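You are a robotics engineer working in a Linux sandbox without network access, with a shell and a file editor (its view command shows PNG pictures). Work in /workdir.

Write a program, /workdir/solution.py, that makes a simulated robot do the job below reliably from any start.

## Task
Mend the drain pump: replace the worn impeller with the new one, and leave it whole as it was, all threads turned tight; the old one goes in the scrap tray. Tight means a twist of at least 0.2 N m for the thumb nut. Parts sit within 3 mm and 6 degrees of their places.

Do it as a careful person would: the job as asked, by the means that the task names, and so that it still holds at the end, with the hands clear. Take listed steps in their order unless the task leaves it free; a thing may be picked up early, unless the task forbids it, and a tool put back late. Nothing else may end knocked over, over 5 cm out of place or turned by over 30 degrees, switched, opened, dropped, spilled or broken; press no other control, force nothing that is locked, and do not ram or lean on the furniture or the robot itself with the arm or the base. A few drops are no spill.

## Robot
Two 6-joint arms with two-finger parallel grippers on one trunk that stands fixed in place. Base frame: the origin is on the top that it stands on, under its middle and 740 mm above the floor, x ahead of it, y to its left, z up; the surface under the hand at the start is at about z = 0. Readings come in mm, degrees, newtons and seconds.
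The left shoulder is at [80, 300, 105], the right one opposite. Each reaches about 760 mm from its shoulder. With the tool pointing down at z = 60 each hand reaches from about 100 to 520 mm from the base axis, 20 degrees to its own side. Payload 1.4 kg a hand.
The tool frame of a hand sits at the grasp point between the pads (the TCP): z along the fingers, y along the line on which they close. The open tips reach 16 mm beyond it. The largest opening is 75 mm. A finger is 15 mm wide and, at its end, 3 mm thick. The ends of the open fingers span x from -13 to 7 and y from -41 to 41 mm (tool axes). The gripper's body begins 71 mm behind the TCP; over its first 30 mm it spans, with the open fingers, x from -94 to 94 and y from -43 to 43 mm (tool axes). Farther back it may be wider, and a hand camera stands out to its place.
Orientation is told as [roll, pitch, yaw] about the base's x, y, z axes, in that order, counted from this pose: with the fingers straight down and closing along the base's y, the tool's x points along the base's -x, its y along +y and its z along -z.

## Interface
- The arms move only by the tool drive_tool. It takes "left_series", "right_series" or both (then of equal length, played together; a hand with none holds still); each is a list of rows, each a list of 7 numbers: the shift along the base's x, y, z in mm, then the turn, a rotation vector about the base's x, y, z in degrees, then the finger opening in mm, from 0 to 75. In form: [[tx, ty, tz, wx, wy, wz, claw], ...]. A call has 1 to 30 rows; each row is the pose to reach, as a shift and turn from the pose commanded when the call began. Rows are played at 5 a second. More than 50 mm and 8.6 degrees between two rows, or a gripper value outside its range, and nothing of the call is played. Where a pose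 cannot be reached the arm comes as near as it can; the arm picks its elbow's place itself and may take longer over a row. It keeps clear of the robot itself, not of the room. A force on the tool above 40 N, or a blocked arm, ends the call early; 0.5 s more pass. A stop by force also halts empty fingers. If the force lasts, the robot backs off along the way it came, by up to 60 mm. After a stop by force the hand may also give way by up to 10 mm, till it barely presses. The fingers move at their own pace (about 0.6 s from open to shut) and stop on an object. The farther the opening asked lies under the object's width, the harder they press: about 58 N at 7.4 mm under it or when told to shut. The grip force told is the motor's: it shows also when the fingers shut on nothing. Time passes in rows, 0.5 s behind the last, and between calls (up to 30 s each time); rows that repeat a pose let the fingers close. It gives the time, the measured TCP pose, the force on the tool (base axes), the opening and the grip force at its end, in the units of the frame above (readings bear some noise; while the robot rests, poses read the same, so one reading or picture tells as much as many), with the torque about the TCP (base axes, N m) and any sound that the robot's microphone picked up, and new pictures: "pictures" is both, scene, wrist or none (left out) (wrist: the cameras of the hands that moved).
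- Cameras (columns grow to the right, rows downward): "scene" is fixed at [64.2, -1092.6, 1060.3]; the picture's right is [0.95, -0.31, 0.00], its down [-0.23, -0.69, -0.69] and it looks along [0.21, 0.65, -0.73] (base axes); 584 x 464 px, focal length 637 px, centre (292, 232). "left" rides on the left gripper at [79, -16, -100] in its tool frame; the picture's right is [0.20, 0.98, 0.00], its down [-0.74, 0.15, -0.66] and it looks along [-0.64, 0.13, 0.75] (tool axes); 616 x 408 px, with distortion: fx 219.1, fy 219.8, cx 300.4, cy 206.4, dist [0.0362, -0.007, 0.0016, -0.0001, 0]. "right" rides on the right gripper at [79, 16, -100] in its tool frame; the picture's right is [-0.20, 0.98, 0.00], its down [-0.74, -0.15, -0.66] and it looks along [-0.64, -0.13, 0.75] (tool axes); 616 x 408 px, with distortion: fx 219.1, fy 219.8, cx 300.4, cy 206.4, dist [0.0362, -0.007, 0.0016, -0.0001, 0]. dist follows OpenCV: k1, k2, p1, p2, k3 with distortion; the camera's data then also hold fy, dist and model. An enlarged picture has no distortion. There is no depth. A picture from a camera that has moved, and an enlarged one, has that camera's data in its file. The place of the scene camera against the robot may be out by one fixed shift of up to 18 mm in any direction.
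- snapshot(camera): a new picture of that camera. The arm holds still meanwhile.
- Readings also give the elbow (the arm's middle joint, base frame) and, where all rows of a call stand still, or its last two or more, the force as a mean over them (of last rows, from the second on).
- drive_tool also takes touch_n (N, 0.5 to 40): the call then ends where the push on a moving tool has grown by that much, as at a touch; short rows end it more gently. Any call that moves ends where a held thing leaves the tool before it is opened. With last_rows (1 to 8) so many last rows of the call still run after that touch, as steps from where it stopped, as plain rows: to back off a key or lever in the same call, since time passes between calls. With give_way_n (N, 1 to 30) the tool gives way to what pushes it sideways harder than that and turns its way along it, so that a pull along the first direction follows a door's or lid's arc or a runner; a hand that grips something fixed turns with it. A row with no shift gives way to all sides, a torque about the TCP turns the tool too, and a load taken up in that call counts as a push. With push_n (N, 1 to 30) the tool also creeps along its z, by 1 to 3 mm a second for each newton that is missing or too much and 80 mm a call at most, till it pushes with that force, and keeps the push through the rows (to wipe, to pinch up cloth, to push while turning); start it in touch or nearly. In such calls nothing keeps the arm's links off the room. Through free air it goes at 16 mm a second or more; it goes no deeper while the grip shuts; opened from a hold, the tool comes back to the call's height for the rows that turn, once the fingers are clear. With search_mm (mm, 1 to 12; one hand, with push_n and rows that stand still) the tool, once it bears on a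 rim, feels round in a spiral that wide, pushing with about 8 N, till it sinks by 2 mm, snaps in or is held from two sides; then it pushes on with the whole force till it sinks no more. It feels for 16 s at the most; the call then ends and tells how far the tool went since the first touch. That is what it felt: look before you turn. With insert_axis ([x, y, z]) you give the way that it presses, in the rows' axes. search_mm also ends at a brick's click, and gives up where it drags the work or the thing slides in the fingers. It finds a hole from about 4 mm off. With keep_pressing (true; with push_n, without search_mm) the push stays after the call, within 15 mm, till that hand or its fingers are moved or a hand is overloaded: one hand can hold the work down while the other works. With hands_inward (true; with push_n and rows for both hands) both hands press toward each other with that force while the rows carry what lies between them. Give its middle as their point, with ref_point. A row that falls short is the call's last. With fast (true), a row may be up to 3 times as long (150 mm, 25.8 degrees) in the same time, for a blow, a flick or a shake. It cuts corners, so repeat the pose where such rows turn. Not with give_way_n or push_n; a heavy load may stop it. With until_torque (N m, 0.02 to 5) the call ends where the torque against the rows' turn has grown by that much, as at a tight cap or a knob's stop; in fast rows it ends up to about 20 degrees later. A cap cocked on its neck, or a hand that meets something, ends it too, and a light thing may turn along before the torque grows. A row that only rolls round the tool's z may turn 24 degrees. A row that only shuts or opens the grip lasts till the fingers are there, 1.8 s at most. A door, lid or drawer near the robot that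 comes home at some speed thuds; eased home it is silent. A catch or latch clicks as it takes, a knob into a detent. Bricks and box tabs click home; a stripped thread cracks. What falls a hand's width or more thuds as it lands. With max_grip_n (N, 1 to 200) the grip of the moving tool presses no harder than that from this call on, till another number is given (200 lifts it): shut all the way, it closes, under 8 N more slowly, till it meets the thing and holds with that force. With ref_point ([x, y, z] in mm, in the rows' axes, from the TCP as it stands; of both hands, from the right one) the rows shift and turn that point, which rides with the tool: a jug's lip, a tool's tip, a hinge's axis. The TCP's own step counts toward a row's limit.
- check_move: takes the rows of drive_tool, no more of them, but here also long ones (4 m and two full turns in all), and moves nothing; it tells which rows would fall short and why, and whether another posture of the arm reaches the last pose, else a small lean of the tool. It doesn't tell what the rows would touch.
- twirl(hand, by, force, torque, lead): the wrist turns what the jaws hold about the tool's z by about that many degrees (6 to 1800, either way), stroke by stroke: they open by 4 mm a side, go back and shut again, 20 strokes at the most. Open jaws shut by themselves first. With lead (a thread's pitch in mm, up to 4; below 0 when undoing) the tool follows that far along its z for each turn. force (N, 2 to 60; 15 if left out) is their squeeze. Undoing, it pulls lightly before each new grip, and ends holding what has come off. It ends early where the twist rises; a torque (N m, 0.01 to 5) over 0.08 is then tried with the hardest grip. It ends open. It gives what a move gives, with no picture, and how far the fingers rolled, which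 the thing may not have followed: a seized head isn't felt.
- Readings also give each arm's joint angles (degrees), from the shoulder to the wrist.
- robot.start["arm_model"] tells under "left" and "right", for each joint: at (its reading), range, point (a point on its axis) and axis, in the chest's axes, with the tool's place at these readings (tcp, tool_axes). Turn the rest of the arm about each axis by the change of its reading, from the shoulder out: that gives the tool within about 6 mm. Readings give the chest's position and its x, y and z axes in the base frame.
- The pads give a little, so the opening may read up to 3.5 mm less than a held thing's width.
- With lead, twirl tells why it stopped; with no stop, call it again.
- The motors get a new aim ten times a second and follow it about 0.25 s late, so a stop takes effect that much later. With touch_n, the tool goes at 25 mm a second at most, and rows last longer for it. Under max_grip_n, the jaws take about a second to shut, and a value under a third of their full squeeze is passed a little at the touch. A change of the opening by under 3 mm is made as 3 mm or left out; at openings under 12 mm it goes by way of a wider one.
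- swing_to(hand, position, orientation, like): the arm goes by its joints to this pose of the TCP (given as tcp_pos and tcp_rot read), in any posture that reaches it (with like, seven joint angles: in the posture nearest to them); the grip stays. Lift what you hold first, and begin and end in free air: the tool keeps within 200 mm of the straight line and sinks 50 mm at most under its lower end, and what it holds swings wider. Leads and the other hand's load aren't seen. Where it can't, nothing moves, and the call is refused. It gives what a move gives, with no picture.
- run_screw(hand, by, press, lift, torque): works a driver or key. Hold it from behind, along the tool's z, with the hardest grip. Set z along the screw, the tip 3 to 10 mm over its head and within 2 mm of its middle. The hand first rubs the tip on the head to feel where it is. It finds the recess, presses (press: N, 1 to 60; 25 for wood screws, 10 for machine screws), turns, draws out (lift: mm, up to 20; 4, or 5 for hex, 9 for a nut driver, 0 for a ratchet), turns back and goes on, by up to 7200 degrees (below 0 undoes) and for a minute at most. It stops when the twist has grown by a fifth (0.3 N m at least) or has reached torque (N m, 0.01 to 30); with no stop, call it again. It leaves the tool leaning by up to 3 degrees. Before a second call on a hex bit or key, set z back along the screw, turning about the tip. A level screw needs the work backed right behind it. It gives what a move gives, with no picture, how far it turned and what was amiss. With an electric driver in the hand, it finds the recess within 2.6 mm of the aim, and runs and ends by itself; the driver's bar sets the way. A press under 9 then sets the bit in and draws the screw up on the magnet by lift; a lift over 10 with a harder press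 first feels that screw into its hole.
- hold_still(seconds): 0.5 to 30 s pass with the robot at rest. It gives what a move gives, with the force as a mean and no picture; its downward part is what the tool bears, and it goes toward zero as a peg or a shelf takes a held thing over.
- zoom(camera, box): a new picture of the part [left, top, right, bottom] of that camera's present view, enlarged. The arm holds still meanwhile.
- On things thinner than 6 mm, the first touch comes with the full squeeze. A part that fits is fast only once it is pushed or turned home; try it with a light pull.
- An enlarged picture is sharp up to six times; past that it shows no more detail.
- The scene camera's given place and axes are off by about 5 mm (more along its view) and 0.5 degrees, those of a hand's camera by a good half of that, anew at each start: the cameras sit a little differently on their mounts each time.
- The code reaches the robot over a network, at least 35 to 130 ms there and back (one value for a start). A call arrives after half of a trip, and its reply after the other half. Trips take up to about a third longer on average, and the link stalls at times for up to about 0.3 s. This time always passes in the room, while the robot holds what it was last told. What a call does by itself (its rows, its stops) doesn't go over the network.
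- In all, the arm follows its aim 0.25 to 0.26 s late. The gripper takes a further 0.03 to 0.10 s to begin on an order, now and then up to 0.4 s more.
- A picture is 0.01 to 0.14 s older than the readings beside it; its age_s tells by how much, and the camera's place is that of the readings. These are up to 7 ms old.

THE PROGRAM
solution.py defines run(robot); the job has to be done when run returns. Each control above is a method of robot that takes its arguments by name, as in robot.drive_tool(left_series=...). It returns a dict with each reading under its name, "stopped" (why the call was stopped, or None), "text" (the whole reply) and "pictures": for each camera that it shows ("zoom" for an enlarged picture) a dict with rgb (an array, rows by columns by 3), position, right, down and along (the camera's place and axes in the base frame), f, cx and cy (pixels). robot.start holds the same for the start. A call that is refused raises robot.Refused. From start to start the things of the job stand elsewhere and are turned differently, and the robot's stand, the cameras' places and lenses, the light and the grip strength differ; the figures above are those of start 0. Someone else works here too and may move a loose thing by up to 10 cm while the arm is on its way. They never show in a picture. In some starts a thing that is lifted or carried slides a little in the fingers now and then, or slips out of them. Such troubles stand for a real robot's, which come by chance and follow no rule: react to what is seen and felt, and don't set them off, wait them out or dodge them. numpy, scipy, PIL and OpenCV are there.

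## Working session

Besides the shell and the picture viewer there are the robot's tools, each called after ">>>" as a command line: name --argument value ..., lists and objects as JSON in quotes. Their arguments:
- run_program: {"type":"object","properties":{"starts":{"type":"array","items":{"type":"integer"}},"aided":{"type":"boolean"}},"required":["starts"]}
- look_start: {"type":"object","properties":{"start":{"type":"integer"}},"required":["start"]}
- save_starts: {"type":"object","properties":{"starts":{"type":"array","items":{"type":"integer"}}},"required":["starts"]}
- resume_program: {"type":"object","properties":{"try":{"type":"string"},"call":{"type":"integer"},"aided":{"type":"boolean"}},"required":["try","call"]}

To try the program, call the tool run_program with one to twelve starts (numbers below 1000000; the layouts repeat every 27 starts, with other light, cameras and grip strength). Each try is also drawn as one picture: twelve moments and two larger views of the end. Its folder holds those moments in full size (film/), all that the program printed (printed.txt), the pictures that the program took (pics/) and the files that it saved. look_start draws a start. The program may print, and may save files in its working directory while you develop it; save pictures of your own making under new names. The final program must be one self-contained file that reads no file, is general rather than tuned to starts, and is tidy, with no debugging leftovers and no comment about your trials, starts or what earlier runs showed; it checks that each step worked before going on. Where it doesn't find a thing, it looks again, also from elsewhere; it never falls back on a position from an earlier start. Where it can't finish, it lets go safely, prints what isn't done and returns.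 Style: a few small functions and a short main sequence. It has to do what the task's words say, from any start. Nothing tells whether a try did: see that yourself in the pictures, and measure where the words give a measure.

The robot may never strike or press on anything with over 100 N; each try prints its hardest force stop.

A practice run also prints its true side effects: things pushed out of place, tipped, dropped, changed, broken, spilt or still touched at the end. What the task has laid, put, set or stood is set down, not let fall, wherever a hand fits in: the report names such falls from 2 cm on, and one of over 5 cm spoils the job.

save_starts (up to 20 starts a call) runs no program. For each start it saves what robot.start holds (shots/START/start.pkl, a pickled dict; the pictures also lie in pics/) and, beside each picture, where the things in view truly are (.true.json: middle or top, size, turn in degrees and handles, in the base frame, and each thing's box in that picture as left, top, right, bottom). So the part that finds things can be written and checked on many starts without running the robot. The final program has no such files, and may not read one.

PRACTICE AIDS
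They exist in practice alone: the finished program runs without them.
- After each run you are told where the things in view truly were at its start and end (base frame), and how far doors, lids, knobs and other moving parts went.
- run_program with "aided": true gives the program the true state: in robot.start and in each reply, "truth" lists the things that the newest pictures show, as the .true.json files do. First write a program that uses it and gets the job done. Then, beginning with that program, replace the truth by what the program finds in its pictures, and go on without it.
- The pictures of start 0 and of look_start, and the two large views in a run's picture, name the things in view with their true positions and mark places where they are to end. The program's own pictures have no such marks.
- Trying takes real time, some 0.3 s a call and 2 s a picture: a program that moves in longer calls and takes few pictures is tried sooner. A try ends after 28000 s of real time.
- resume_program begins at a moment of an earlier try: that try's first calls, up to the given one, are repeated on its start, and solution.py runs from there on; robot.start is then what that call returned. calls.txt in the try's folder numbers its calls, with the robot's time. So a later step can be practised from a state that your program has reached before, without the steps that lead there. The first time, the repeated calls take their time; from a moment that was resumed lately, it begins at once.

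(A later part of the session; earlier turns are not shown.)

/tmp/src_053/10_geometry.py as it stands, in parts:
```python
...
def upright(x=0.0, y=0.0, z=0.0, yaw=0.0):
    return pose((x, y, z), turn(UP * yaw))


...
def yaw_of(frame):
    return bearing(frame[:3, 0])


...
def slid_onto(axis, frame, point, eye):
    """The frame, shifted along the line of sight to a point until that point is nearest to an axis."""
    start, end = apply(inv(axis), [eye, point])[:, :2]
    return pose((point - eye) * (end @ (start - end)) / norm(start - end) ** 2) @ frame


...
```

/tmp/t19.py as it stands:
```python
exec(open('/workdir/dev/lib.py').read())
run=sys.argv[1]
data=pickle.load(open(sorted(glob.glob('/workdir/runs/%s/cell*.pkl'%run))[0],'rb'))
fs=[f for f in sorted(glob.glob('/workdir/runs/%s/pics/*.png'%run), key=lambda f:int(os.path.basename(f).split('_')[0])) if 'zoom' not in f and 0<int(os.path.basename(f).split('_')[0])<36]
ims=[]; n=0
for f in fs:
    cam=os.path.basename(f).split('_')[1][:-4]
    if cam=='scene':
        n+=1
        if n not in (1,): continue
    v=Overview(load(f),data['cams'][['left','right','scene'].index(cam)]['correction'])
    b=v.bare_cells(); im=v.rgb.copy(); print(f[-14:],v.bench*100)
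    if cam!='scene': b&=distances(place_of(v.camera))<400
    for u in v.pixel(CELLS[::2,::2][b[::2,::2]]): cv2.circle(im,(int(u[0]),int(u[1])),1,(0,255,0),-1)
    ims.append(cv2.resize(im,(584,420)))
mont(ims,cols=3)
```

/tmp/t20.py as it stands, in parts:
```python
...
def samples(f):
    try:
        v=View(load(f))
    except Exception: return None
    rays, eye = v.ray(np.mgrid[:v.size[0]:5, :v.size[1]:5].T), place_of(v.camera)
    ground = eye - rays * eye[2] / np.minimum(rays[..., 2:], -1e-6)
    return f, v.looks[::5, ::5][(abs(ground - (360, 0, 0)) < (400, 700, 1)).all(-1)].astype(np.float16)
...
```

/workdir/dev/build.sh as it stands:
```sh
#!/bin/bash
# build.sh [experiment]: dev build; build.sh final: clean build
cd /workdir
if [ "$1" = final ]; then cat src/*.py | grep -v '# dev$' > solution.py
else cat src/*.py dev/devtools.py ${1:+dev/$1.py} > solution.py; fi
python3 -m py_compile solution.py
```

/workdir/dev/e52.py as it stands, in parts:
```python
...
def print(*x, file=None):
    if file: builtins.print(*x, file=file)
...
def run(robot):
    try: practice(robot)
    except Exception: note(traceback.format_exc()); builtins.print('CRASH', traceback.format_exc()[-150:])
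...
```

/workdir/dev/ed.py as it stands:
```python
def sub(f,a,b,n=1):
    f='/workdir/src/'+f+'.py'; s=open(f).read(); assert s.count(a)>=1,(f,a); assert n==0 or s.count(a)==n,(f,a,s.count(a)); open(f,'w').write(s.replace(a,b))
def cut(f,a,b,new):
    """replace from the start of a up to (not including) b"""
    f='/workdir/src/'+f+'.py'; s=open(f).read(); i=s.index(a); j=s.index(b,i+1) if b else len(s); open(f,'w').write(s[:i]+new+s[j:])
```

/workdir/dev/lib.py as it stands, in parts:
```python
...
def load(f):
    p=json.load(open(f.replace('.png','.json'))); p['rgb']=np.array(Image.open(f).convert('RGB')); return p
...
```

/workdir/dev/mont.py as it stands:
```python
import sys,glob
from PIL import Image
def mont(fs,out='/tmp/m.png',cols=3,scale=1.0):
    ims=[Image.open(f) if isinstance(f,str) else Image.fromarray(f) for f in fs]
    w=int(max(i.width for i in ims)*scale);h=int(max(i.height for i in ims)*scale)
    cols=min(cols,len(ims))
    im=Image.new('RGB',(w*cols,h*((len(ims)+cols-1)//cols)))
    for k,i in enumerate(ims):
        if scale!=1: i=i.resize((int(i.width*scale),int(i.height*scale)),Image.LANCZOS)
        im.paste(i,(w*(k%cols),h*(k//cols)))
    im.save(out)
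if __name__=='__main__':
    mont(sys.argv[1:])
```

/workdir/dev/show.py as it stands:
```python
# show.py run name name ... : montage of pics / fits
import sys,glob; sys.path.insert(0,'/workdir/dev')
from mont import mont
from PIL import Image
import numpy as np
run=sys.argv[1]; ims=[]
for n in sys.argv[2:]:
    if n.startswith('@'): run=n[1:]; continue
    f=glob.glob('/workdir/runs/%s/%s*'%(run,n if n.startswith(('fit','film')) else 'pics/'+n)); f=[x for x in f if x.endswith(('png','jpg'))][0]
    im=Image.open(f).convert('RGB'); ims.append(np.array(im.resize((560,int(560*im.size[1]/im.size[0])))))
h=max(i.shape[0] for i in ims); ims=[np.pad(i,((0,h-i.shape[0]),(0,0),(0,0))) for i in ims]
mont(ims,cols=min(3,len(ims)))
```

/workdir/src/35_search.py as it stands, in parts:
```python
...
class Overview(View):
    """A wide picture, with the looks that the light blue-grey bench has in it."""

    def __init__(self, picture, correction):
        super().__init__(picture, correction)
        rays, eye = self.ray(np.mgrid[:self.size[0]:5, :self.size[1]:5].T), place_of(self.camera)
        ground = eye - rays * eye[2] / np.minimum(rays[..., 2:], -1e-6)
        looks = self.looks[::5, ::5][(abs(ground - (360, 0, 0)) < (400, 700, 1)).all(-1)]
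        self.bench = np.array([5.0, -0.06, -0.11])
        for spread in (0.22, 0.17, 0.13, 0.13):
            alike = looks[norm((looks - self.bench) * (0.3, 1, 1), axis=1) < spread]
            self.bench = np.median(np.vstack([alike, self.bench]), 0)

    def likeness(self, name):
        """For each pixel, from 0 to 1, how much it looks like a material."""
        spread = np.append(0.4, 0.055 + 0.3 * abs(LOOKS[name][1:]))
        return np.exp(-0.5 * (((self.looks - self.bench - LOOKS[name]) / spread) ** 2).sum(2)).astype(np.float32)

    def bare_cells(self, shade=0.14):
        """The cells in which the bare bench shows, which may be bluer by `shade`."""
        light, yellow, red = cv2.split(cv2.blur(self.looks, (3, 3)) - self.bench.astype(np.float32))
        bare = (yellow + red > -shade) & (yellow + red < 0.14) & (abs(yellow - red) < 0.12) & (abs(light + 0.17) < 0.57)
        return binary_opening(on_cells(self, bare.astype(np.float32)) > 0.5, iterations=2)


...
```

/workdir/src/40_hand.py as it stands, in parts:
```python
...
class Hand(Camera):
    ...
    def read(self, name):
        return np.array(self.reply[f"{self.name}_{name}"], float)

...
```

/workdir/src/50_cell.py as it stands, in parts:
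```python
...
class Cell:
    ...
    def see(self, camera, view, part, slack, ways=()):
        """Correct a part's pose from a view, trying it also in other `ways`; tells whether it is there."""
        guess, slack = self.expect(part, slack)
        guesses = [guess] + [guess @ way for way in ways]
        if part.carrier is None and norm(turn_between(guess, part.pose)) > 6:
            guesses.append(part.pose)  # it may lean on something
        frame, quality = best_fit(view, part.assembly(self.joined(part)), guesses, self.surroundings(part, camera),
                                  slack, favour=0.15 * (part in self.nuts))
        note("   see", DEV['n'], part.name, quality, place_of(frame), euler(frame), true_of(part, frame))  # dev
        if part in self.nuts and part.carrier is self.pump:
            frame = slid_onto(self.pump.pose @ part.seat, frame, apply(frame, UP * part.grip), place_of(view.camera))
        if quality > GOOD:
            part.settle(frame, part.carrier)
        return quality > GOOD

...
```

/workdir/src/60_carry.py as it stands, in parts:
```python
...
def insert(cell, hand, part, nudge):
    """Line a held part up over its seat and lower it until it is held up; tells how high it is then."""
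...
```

```bash
cd /workdir && python3 - <<'E'
import sys; sys.path.insert(0,'dev')
from ed import *
cut('35_search','        self.bench = np.array([5.0, -0.06, -0.11])','    def likeness','''        looks = np.vstack([looks[looks[:, 0] > 4.4], (5.0, -0.06, -0.11)])
        warmth = looks[:, 1:].sum(1)
        self.bench = np.median(looks[warmth <= np.percentile(warmth, 20)], 0)
        for _ in range(3):
            alike = looks[norm((looks - self.bench) * (0.3, 1, 1), axis=1) < 0.13]
            self.bench = np.median(np.vstack([alike, self.bench]), 0)

''')
sub('35_search','"""A wide picture, with the looks that the light blue-grey bench has in it."""','"""A wide picture, with the looks that the bench has in it: of all that is large and light, it is the bluest."""')
E
cat > /tmp/t22.py <<'E'
exec(open('/workdir/dev/lib.py').read())
R=pickle.load(open('/tmp/samples.pkl','rb'))
def shift(looks,b,spreads):
    for s in spreads:
        alike = looks[norm((looks - b) * (0.3, 1, 1), axis=1) < s]; b = np.median(np.vstack([alike, b]), 0)
    return b
D=[]
for f,l in R:
    l=l.astype(float); o=shift(l,np.array([5.0,-.06,-.11]),(0.22, 0.17, 0.13, 0.13))
    l=np.vstack([l[l[:,0]>4.4],(5,-.06,-.11)]); w=l[:,1:].sum(1); n=shift(l,np.median(l[w<=np.percentile(w,20)],0),(.13,)*3)
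    D.append((norm((n-o)*(.3,1,1)),f))
print(sorted(D)[::-1][:7])
E
python3 /tmp/t22.py; python3 /tmp/t19.py 054_start2043; awk '/held thing left/{f=1} f{print}' runs/054_start2046/log.txt | grep -E '^(STEP|TROUBLE|  !!| aside| tumble| plan|  miss|   spot|  lift)' | head -70 | cut -c1-170
```

```text
[(np.float64(0.25500154623621685), '/workdir/runs/054_start2035/pics/103_left.png'), (np.float64(0.24953337424227434), '/workdir/runs/054_start2035/pics/098_left.png'), (np.float64(0.24365388737879487), '/workdir/runs/054_start2043/pics/010_left.png'), (np.float64(0.23782220580427996), '/workdir/runs/054_start2035/pics/010_left.png'), (np.float64(0.002542727832544915), '/workdir/runs/054_start2035/pics/288_left.png'), (np.float64(0.0023624015778773745), '/workdir/runs/044_start2006/pics/316_right.png'), (np.float64(0.002348910055630058), '/workdir/runs/042_start173/pics/291_right.png')]
s/010_left.png [498.6 -20.8 -29.4]
/011_scene.png [491.1  -9.9 -12.4]
s/014_left.png [505.4 -21.  -29.2]
/030_right.png [508.7 -13.6 -17.6]
  !! 686 1064.2 l 16 [160.7 -50.1 128.8] lag [-236.8 -159.6  -32.1] F [ 0.3 -0.1 -0.6] T [ 1  4 -5] gap 19.1 0.1  stopped in row 4 (left hand): the held thing left the to
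TROUBLE the left arm stopped (stopped in row 4 (left hand): the held thing left the tool; the commanded pose is now the measured one)
   spot 205 thumb nut 0.56 [208.8 -58.3   3.5] [-0.9  1.1  4.8] 
   spot 206 thumb nut 0.0 [ 310. -465.    0.] [0. 0. 0.] 
   spot 207 thumb nut 0.0 [ -25. -480.    0.] [0. 0. 0.] 
   spot 208 thumb nut 0.73 [243.  -51.2  23.7] [178.7  -1.7   2.7] 
   spot 209 thumb nut 0.73 [211.3 -57.8  26.1] [174.5  -2.1   0.3] 
STEP mount thumb nut call 702 1700
 plan thumb nut 71049.98 right
 tumble 128.92 27.96 right 174.09 rim [ 48.9 -16.5 151.    7.7 109.9 -23.8] [212.  -59.3  12.4] jam 0.0
  miss [  6.4   2.8 -46.3] 5.8 [0. 0. 0. 0. 0. 0.]
  miss [2.6 1.4 2.3] 1.51 [-1.4 -1.9  3.1 -4.9  0.4 -0.5]
  miss [ 0.5 -0.2  0.9] 0.37 [-2.2 -3.   3.2 -4.9  0.4 -2.8]
  lift 3.7
 aside 95.52 109.12 [273.5 -86.6  15.7]
 plan thumb nut 400.02 left
 tumble 27.12 20.04 right 86.61 rim [ 45.3 -18.5 151.4   5.3  86.2   4.2] [271.  -98.4  19.3] jam 0.0
  miss [ -0.1   5.5 -47.2] 0.86 [-1.1 -4.1  2.   0.  -0.9 -2.2]
  miss [2.6 1.2 0.5] 1.31 [-3.1 -4.9  4.2 -4.3  2.7 -3.8]
  miss [-0.   0.1 -0.9] 0.89 [-2.3 -4.5  5.7 -6.6  0.7 -3.3]
  lift 4.4
  miss [  4.8  -6.7 -28.4] 8.61 [-2.3 -4.5  5.7 -6.6  0.7 -3.3]
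  miss [-1.5  4.7  3.1] 5.74 [-0.2 -4.4  6.2 -6.7  1.2 -1.1]
  miss [-0.3  1.2 -0.5] 9.26 [ 0.9 -2.2  3.6 -4.7  1.6 -1.1]
  miss [0.6 0.5 1.2] 9.72 [ 1.  -3.2  4.  -6.8  1.9 -0.5]
  miss [ 3.4 -1.9  1.9] 15.92 [ 0.1 -2.1 -0.9 -3.6  5.  -0.8]
  miss [-3.2  2.2 -1.1] 8.88 [ 1.2 -3.6  4.  -8.3  2.3 -1.1]
  miss [-0.  -0.   0.6] 10.13 [ 1.  -2.6  0.7 -5.4  2.6 -2.4]
  miss [ 3.8 -1.8 -1.1] 15.62 [-0.1 -0.5 -0.9 -5.   3.6 -1.7]
  miss [ 0.5  0.4 -0.2] 21.21 [ 0.2 -3.9  4.  -9.9  3.6  3.2]
  miss [-0.8 -1.1 -0.2] 22.02 [ -0.3  -5.6   8.5 -11.8   4.3   3.6]
TROUBLE the hand does not come to rest where it should
STEP mount thumb nut call 770 1828
  miss [ -3.3   3.  -21. ] 6.33 [0. 0. 0. 0. 0. 0.]
  miss [7.6 3.4 2. ] 4.85 [ 0.1 -0.2 -1.2 -1.4  3.6 -2.4]
  miss [0.1 1.4 1.1] 0.84 [ 0.7  1.6 -3.7 -0.4  4.8 -3.3]
  miss [1.4 0.8 2.6] 0.94 [ 0.8 -0.3 -4.1 -1.8  4.9 -2.4]
  miss [ 0.4 -0.1  2.1] 5.85 [ 0.1 -1.  -5.2  0.6  7.1 -3.2]
  miss [ 5.4  1.1 -4.6] 5.19 [ 0.   0.8 -4.  -0.8  6.6 -3.8]
  miss [0.9 0.5 4.4] 0.84 [ 0.9 -1.8 -3.1 -2.   4.3 -3.2]
  miss [-0.3  0.3 -2.4] 4.4 [ 0.5 -0.5 -1.9 -2.5  6.9 -3.5]
  miss [0.5 0.1 0.1] 4.84 [ 0.8  2.3 -5.4  1.2  6.2 -2.4]
  miss [ 0.9 -1.   0.4] 4.22 [ 0.3  2.3 -5.4  2.4  5.  -2. ]
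TROUBLE the hand does not come to rest where it should
STEP mount thumb nut call 803 1890
  miss [  0.2   1.8 -18.3] 6.58 [0. 0. 0. 0. 0. 0.]
  miss [6.4 3.8 1.4] 7.05 [ 0.3  1.6 -4.3  0.9  3.9 -3. ]
  miss [6.7 1.7 4. ] 16.42 [ 0.3 -1.8 -3.1 -2.7  4.4 -2.8]
  miss [14.3  1.2 -3.1] 20.18 [ 0.4 -0.7 -3.7 -1.7  2.8 -3.3]
  miss [15.3  1.2 -0.7] 28.56 [ 0.3  0.9 -3.9 -1.7  3.7 -3.5]
  miss [22.2  1.4  0.1] 35.75 [ 0.3  0.1 -0.8 -5.3  3.4 -3.9]
  miss [28.1 -0.1  5.6] 37.66 [ 0.9 -1.1 -1.5 -4.1  1.3 -2.8]
  miss [26.3  0.1  2.8] 37.45 [ 0.3 -0.3  0.5 -7.   2.4 -2.7]
  miss [26.9 -0.1  4.8] 41.36 [ 0.4 -0.2  0.5 -7.6  1.4 -2.7]
  miss [30.5 -1.5  5.4] 46.93 [ 0.3  0.3 -1.3 -5.4  1.4 -2.5]
TROUBLE the hand does not come to rest where it should
STEP mount thumb nut call 836 1961
  miss [  2.1   0.3 -10.4] 5.76 [0. 0. 0. 0. 0. 0.]
  miss [-0.6  2.8  1.3] 5.03 [-0.6  0.8 -2.9  0.5  4.8 -2.4]
  miss [-0.   0.8  2.1] 0.27 [ 0.1  0.1 -1.7 -1.   5.3 -0.6]
  miss [-0.7  0.3  0.1] 10.01 [ 0.6 -0.1 -1.8 -0.3  4.7 -0.4]
  miss [ 1.5  0.8 -0.7] 13.19 [ 0.5  2.2 -4.3  0.6  5.2 -1.7]
  miss [ 5.3 -1.6  0.4] 20.83 [-0.7  3.4 -4.9 -3.1  6.4  0.1]
  miss [1.1 0.2 0.7] 21.92 [-0.8  1.8 -3.  -6.8  5.9  1.3]
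  miss [-2.4 -0.6 -0.6] 29.57 [-0.3  4.  -6.7 -1.9  7.   0.2]
  miss [0.6 0.1 0.5] 21.62 [ 0.5  2.  -7.2 -3.   3.5  1. ]
  miss [-1.  -1.5 -0. ] 22.4 [-0.5  0.5 -3.1 -2.9  5.   1.8]
TROUBLE the hand does not come to rest where it should
STEP mount thumb nut call 869 2028
  miss [ -3.1   3.1 -18.7] 6.1 [0. 0. 0. 0. 0. 0.]
```

View /tmp/m.png

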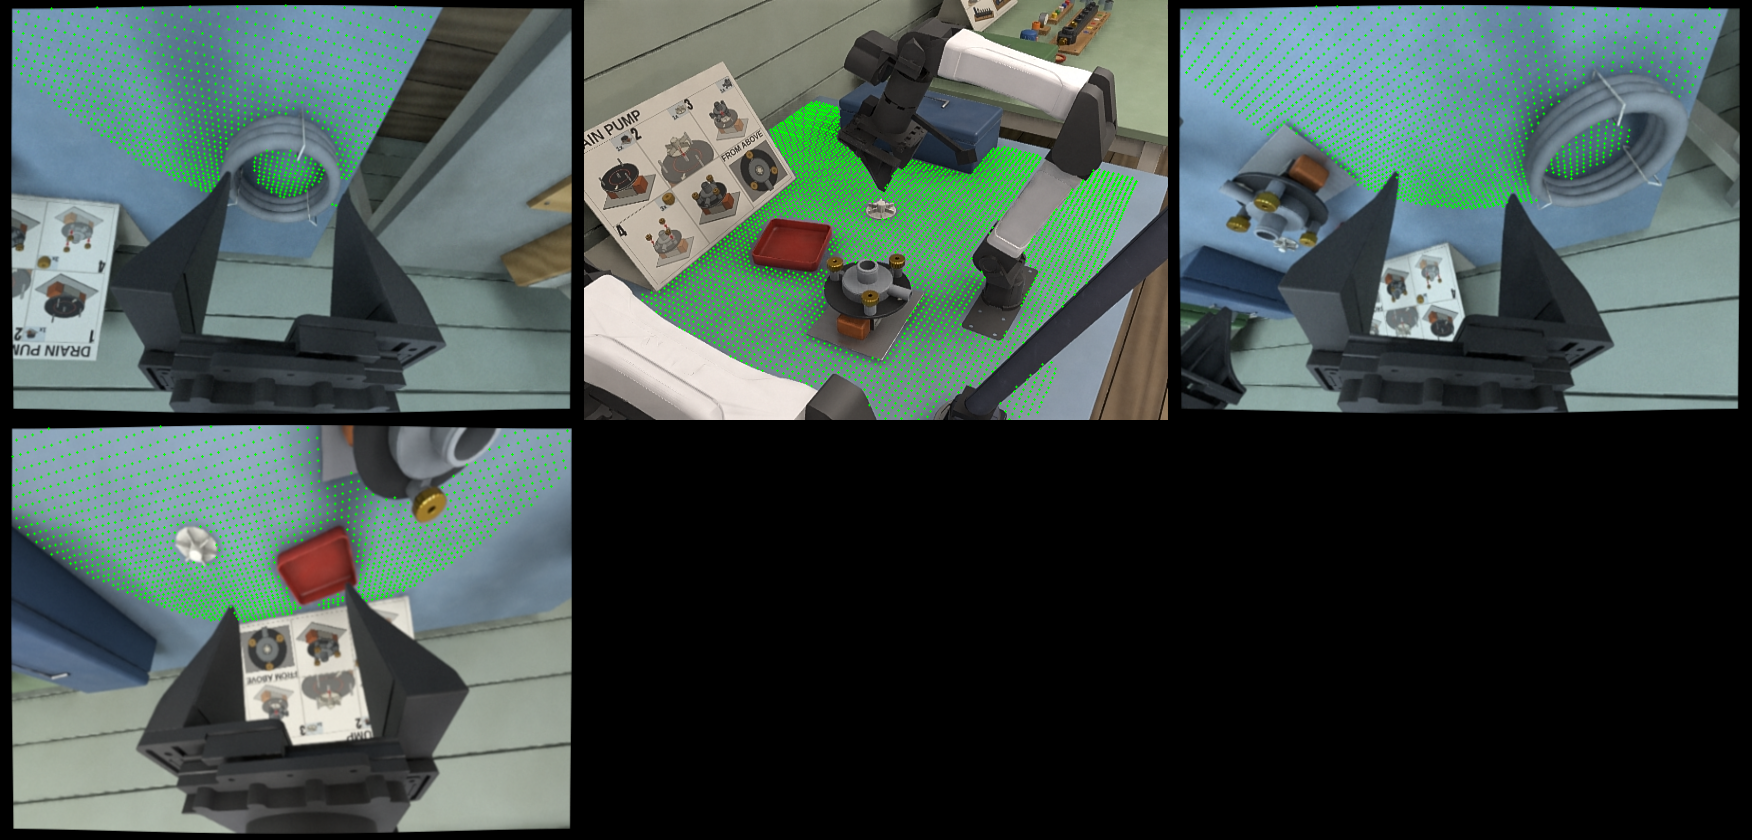

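```bash
cd /workdir && awk '/STEP mount thumb nut call 803/{f=1} f{print; n++} n>34{exit}' runs/054_start2046/log.txt | grep -v '    \.' | cut -c1-120; for s in 2037 2039 2041 2046 2035; do echo == $s; grep -B7 -E 'TROUBLE the (cover|thumb nut) (is|does)' runs/054_start$s/log.txt | grep -v '    \.' | cut -c1-130 | tail -12; done
```

```text
STEP mount thumb nut call 803 1890
 travel right level 180 [408.7  99.9 150.8] [ 34.5  37.3  63.3  61.  125.8 121.6]
   see 261 pump 0.95 [345.8 126.    3.5] [-0.5  4.5 -0.9] 
   see 261 thumb nut 0.78 [403.   96.2 124.4] [  0.7  -0.5 154.6] 
   see 262 thumb nut 0.67 [403.   96.2 123.8] [  0.7  -0.5 154.5] 
  miss [  0.2   1.8 -18.3] 6.58 [0. 0. 0. 0. 0. 0.]
   see 263 pump 0.92 [346.5 126.7   2.3] [-0.6  4.6 -0.9] 
   see 263 thumb nut 0.67 [397.8  95.2 103. ] [  0.3   0.3 154.4] 
   see 264 thumb nut 0.7 [398.1  95.  102.8] [  0.3   0.3 154.4] 
  miss [6.4 3.8 1.4] 7.05 [ 0.3  1.6 -4.3  0.9  3.9 -3. ]
   see 265 pump 0.91 [347.1 126.5   2.5] [-0.6  4.6 -0.9] 
   see 265 thumb nut 0.68 [398.3  96.7 100.9] [  0.5  -0.4 160. ] 
   see 266 thumb nut 0.67 [398.5  96.7 100.4] [  0.4  -0.4 165. ] 
  miss [6.7 1.7 4. ] 16.42 [ 0.3 -1.8 -3.1 -2.7  4.4 -2.8]
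   see 267 pump 0.92 [346.5 126.4  -0.7] [-0.6  4.6 -0.7] 
   see 267 thumb nut 0.69 [393.   97.8 104.3] [ -3.4   7.6 159.7] 
   see 268 thumb nut 0.69 [393.   97.7 104.3] [ -2.7   7.8 164.7] 
  miss [14.3  1.2 -3.1] 20.18 [ 0.4 -0.7 -3.7 -1.7  2.8 -3.3]
   see 269 pump 0.9 [346.7 125.9  -0.5] [-0.7  4.6 -0.7] 
   see 269 thumb nut 0.68 [391.8  96.5 101.5] [ -1.7   8.1 169.7] 
   see 270 thumb nut 0.68 [392.   96.5 102. ] [ -1.    8.2 174.8] 
  miss [15.3  1.2 -0.7] 28.56 [ 0.3  0.9 -3.9 -1.7  3.7 -3.5]
   see 271 pump 0.88 [346.3 126.   -3.3] [-0.8  4.7 -0.7] 
   see 271 thumb nut 0.74 [387.1  96.4  98.7] [ -0.3  15.3 174.4] 
   see 272 thumb nut 0.67 [387.3  96.4  98.8] [  1.1  15.2 179.5] 
  miss [22.2  1.4  0.1] 35.75 [ 0.3  0.1 -0.8 -5.3  3.4 -3.9]
   see 273 pump 0.84 [347.2 125.7  -3.9] [-0.8  4.6 -0.6] 
   see 273 thumb nut 0.71 [383.3  97.3  92.7] [  2.1  18.8 179.7] 
== 2037
  stroke -0.71 [-1.  -1.2 -0. ] 0.1 []  1388
STEP mount thumb nut call 563 1389
 plan thumb nut 6.33 right
 travel right level 160 [174.8  70.6  61.6] [72.1 30.7 77.2 67.  88.5 12.6]
   see 168 thumb nut 0.7 [203.   59.4  22.7] [176.4  -0.8   9.9] 
TROUBLE the thumb nut is the other way round
--
 travel right level 120 [ 270.  -296.8  200. ] [  0.9 -15.1  97.6  82.6  90.    0. ]
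 travel left level 90 [203.4  58.7  63.1] [-48.5 -14.2 132.8  36.1  63.5  43.3]
   see 169 thumb nut 0.86 [177.7  70.3   7.4] [-3.9  1.4  9.4] 
TROUBLE the thumb nut is the other way round
== 2039
 travel right level 140 [ 220.7 -593.6   96. ] [-59.3  13.3  93.6  63.1  87.9  -7.2]
   see 102 cover 0.94 [ 212.6 -600.6    3.7] [   0.9   -3.1 -172.5] 
  miss [ -7.   -5.5 -33.1] 0.91 [-1.1 -1.6  1.7 -0.8  1.3 -0.7]
   see 103 cover 0.13 [ 211.4 -600.3    3.1] [   0.7   -2.1 -173.7] 
   see 103 cover 0.16 [ 204.6 -606.8  -21.3] [ -1.9  -3.5 180. ] 
TROUBLE the cover is not where it should be
== 2041
   see 156 thumb nut 0.86 [ 290.3 -214.3   -0.1] [ 2.8 -0.1 50.9] 
  miss [ -7.3  12.4 -32.1] 0.81 [ 0.3 -1.9  1.6  1.9  0.3  2.2]
   see 157 thumb nut 0.0 [ 290.4 -214.5   -0.1] [ 1.9 -0.1 50.9] 
   see 157 thumb nut 0.0 [ 290.4 -214.5   -0.1] [ 1.9 -0.1 50.9] 
TROUBLE the thumb nut is not where it should be
== 2046
   see 97 new impeller 0.91 [352.3 129.4  72.2] [  0.9  -1.7 -57. ] 
  released seen [ 0.   0.3 -0.3] [-0.1 -0.2  0.3]
STEP mount cover call 342 871
 plan cover 5.59 left
 travel left level 140 [ 275.8 -124.3   96.8] [-62.8  36.7  60.6  62.3  89.8  -2.1]
   see 98 cover 0.15 [ 276.  -123.2    9.5] [ -3.5  -2.8 -47.6] 
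TROUBLE the cover is not where it should be
== 2035
   see 160 pump 0.93 [306.8 131.1   4.2] [-0.6 -1.  20.2] 
   see 160 cover 0.65 [306.7 130.6 106.3] [-0.9 -1.8 19.4] 
   see 161 cover 0.7 [306.8 130.4 106.4] [-0.8 -1.9 19.5] 
  inserted 8.1 seen [ 1.6 -1.6 32.2] [-0.3 -0.8 -0.8]
TROUBLE the cover does not go home
```

```bash
cd /workdir && python3 - <<'E'
import sys; sys.path.insert(0,'dev')
from ed import *
sub('50_cell','''        if part in self.nuts and part.carrier is self.pump:
            frame = slid_onto(''','''        if part in self.nuts:
            frame = frame @ upright(yaw=-yaw_of(inv(guess) @ frame))  # being round, it shows no yaw
        if part in self.nuts and part.carrier is self.pump:
            frame = slid_onto(''')
E
awk '/STEP mount cover/{f=1} f{print} /STEP mount thumb/{exit}' runs/054_start2035/log.txt | grep -E '^(STEP|TROUBLE|  lined|  inserted|  released| plan| travel)' | cut -c1-150; grep -B3 -A12 'see 168' runs/054_start2037/log.txt | cut -c1-150; grep -n 'see.*thumb nut' runs/054_start2037/log.txt | awk '$0 ~ /\[ ?(1[6-9][0-9]|20[0-9])\.[0-9]* +[5-8][0-9]\./' | head -5;  python3 dev/show.py 054_start2037 fit168 fit169 @054_start2035 fit152 fit153 fit160 fit161
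```

```text
STEP mount cover call 365 866
 plan cover 10.19 left
 travel left level 140 [400.2 -49.6  98.5] [-48.1  33.7  66.4  55.2 102.2 -24.9]
 travel left level 140 [303.5 132.4 172.6] [-38.6  -8.7 101.2  63.4 102.7 -26.1]
  lined seen [-0.6  0.2 34.6] [0.1 0.3 0. ]
  inserted 7.4 seen [ 0.7  0.3 30.4] [-0.5 -0.7 -0.1]
  lined seen [ 1.7 -0.1 36.4] [-0.4  0.1  0.8]
  inserted 8.2 seen [ 1.   0.1 30.1] [-0.9 -0.6  0.6]
  lined seen [-1.2 -0.3 35. ] [ 0.2  0.1 -0.7]
  inserted 7.6 seen [-0.   0.2 30.8] [-0.7 -0.9 -1.4]
  lined seen [ 0.6  1.7 36.4] [-0.1 -0.2  1. ]
  inserted 7.5 seen [ 0.6 -0.1 29.4] [-1.3 -1.2  0.4]
  lined seen [ 0.3 -1.  35.7] [ 0.4 -0.1 -0.8]
  inserted 8.1 seen [ 1.6 -1.6 32.2] [-0.3 -0.8 -0.8]
TROUBLE the cover does not go home
STEP mount cover call 469 1028
 travel left level 90 [303.9 131.8 174.1] [-38.2  -8.1 100.2  64.1 102.1 -25.8]
  lined seen [ 0.1 -0.4 36.2] [-0.   0.2 -0. ]
  inserted 6.8 seen [ 2.1  0.3 31.4] [-0.5 -0.8  0.4]
  lined seen [ 1.5  0.8 36.8] [ 0.1 -0.3  1.1]
  inserted 6.8 seen [ 2.  -0.3 31.5] [-0.6 -0.7  0.9]
  lined seen [-1.  -0.1 36. ] [-0.1  0.1 -0.5]
  inserted 6.5 seen [ 0.8 -0.2  0.7] [-0.4 -0.1 -0.5]
  released seen [0.4 0.6 0. ] [-0.1 -0.3 -0.1]
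STEP mount thumb nut call 542 1128
 plan thumb nut 6.33 right
 travel right level 160 [174.8  70.6  61.6] [72.1 30.7 77.2 67.  88.5 12.6]
    . 564 903.9 r 20 [172.2  67.6  73.1] lag [-1.1 -0.6  2.8] F [-0.3 -1.3  1.5] T [-5 11  4] gap 41.0 0.1  
   see 168 thumb nut 0.7 [203.   59.4  22.7] [176.4  -0.8   9.9] 
TROUBLE the thumb nut is the other way round
    . 566 905.3 r 1 [172.4  67.3  71.1] lag [-0.9 -0.9  0.8] F [-1.3 -3.4  0.6] T [-6  0 -2] gap 53.0 0.1  
    . 567 906.1 r 1 [172.5  67.  115.3] lag [-0.8 -1.2 -0. ] F [-0.8 -3.9 -2. ] T [8 5 0] gap 53.0 0.0 True 
    . 568 907.0 r 0 [172.2  67.2 115.8] lag [-1.1 -1.   0.5] F [-0.7 -3.9 -0.5] T [1 3 3] gap 53.0 0.0 sync 
STEP mount thumb nut call 568 1396
 plan thumb nut 72885.33 right
 tumble 154.38 14.59 left 176.35 rim [-48.5  -9.  141.8  21.9  63.5  43.3] [203.4  58.7  10.1] jam 0.0
 travel right level 120 [ 270.  -296.8  200. ] [  0.9 -15.1  97.6  82.6  90.    0. ]
    . 569 912.8 r 16 [ 266.5 -299.   208.3] lag [ 0.8 -2.2  0.1] F [1.3 2.1 1. ] T [-6 -6 -4] gap 53.0 0.1  
    . 570 914.8 r 7 [ 311.4 -298.9  371.8] lag [ 0.6 -2.7  0.6] F [1.6 2.2 4.1] T [ 0 11 -9] gap 53.0 0.1 True 
    . 571 917.0 l 7 [265.1 298.5 210.2] lag [-0.6  1.6  2. ] F [-1.2  1.9 -1.9] T [-5 -5 -6] gap 41.4 0.0 True 
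 travel left level 90 [203.4  58.7  63.1] [-48.5 -14.2 132.8  36.1  63.5  43.3]
275:   see 58 thumb nut 0.78 [178.   66.9  51.2] [-1.2  1.9 14.4] 
286:   see 59 thumb nut 0.89 [174.3  69.6   3.6] [-3.6  3.1 14.3] 
907:   see 168 thumb nut 0.7 [203.   59.4  22.7] [176.4  -0.8   9.9] 
921:   see 169 thumb nut 0.86 [177.7  70.3   7.4] [-3.9  1.4  9.4] 
930:   see 170 thumb nut 0.9 [173.   69.5   5.8] [-3.2  2.1  9.6] 
```

View /tmp/m.png

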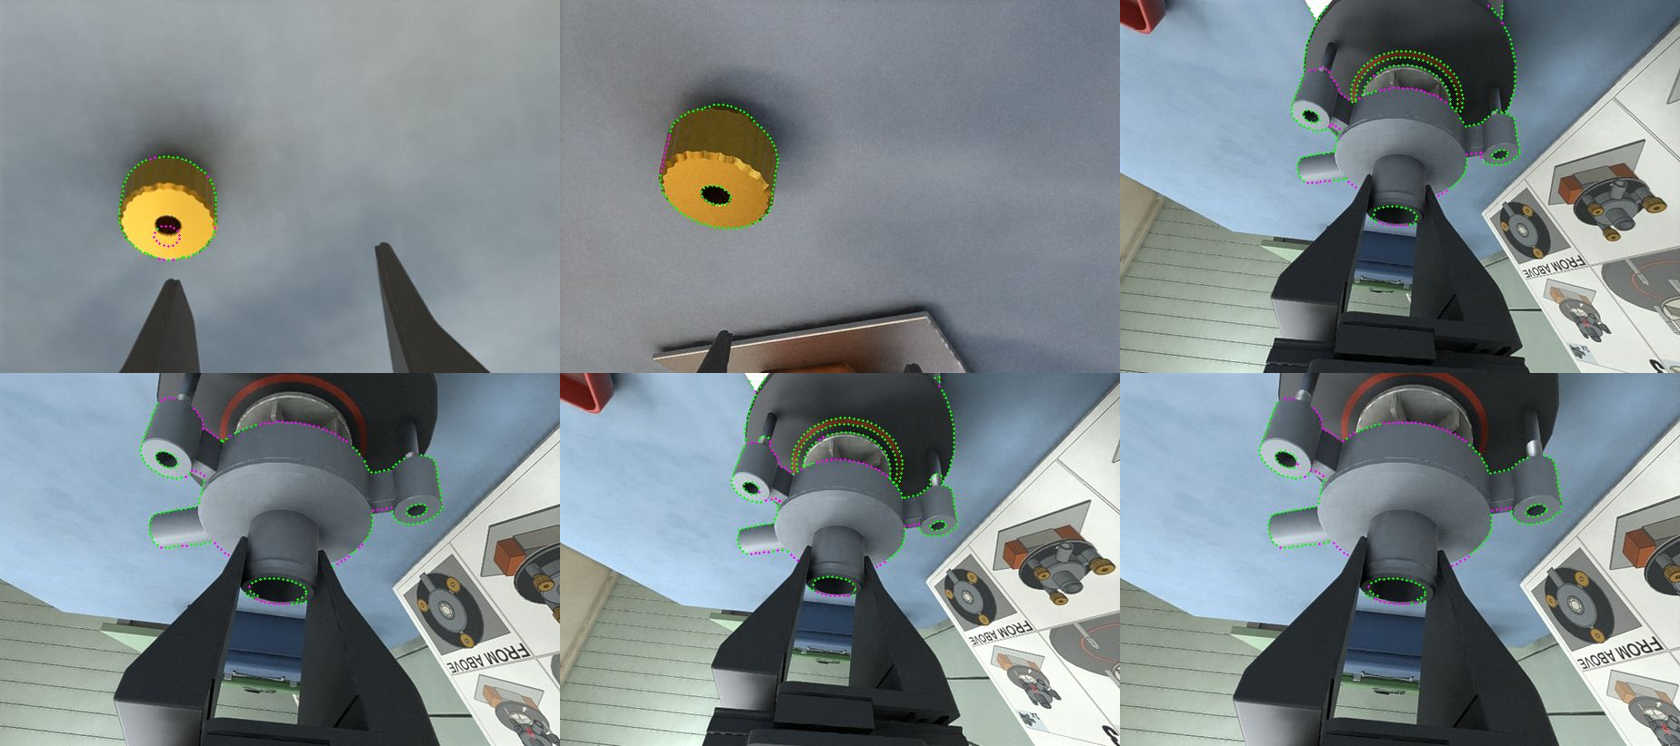

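```bash
cd /workdir && python3 - <<'E'
import glob,re,collections
C=collections.defaultdict(list)
for f in sorted(glob.glob('runs/0[45]*_start*/log.txt')):
    if f[5:8] not in ('043','044','042','054','041'): continue
    n=0;name=None
    for l in open(f):
        if l.startswith('STEP mount'): name=l.split('call')[0][11:]
        if l.startswith('  inserted'): n+=1
        if l.startswith('  released'): C[name].append(n); n=0
for k,v in C.items(): print(k,sorted(collections.Counter(v).items()))
E
grep -c . runs/054_start*/printed.txt | head -0; grep -h -A3 'side effects\|fall' runs/054_start2046/printed.txt | head
```

```text
new impeller  [(1, 39), (2, 1), (3, 4)]
cover  [(1, 41), (3, 1), (4, 1), (8, 1)]
thumb nut  [(1, 118), (2, 12), (3, 1)]
```

```bash
cd /workdir && sed -e "s/^SEED = 0; KINDS = .*/SEED = 0; KINDS = ['tray', 'open', 'pump', 'open', 'tray', 'open', 'pump', 'open']/" -e "s/^    try: practice(robot)/    global TRIES; TRIES = 8\n    try: practice(robot)/" dev/e52.py > dev/e55.py && dev/build.sh e55
```

```text
(no output)
```

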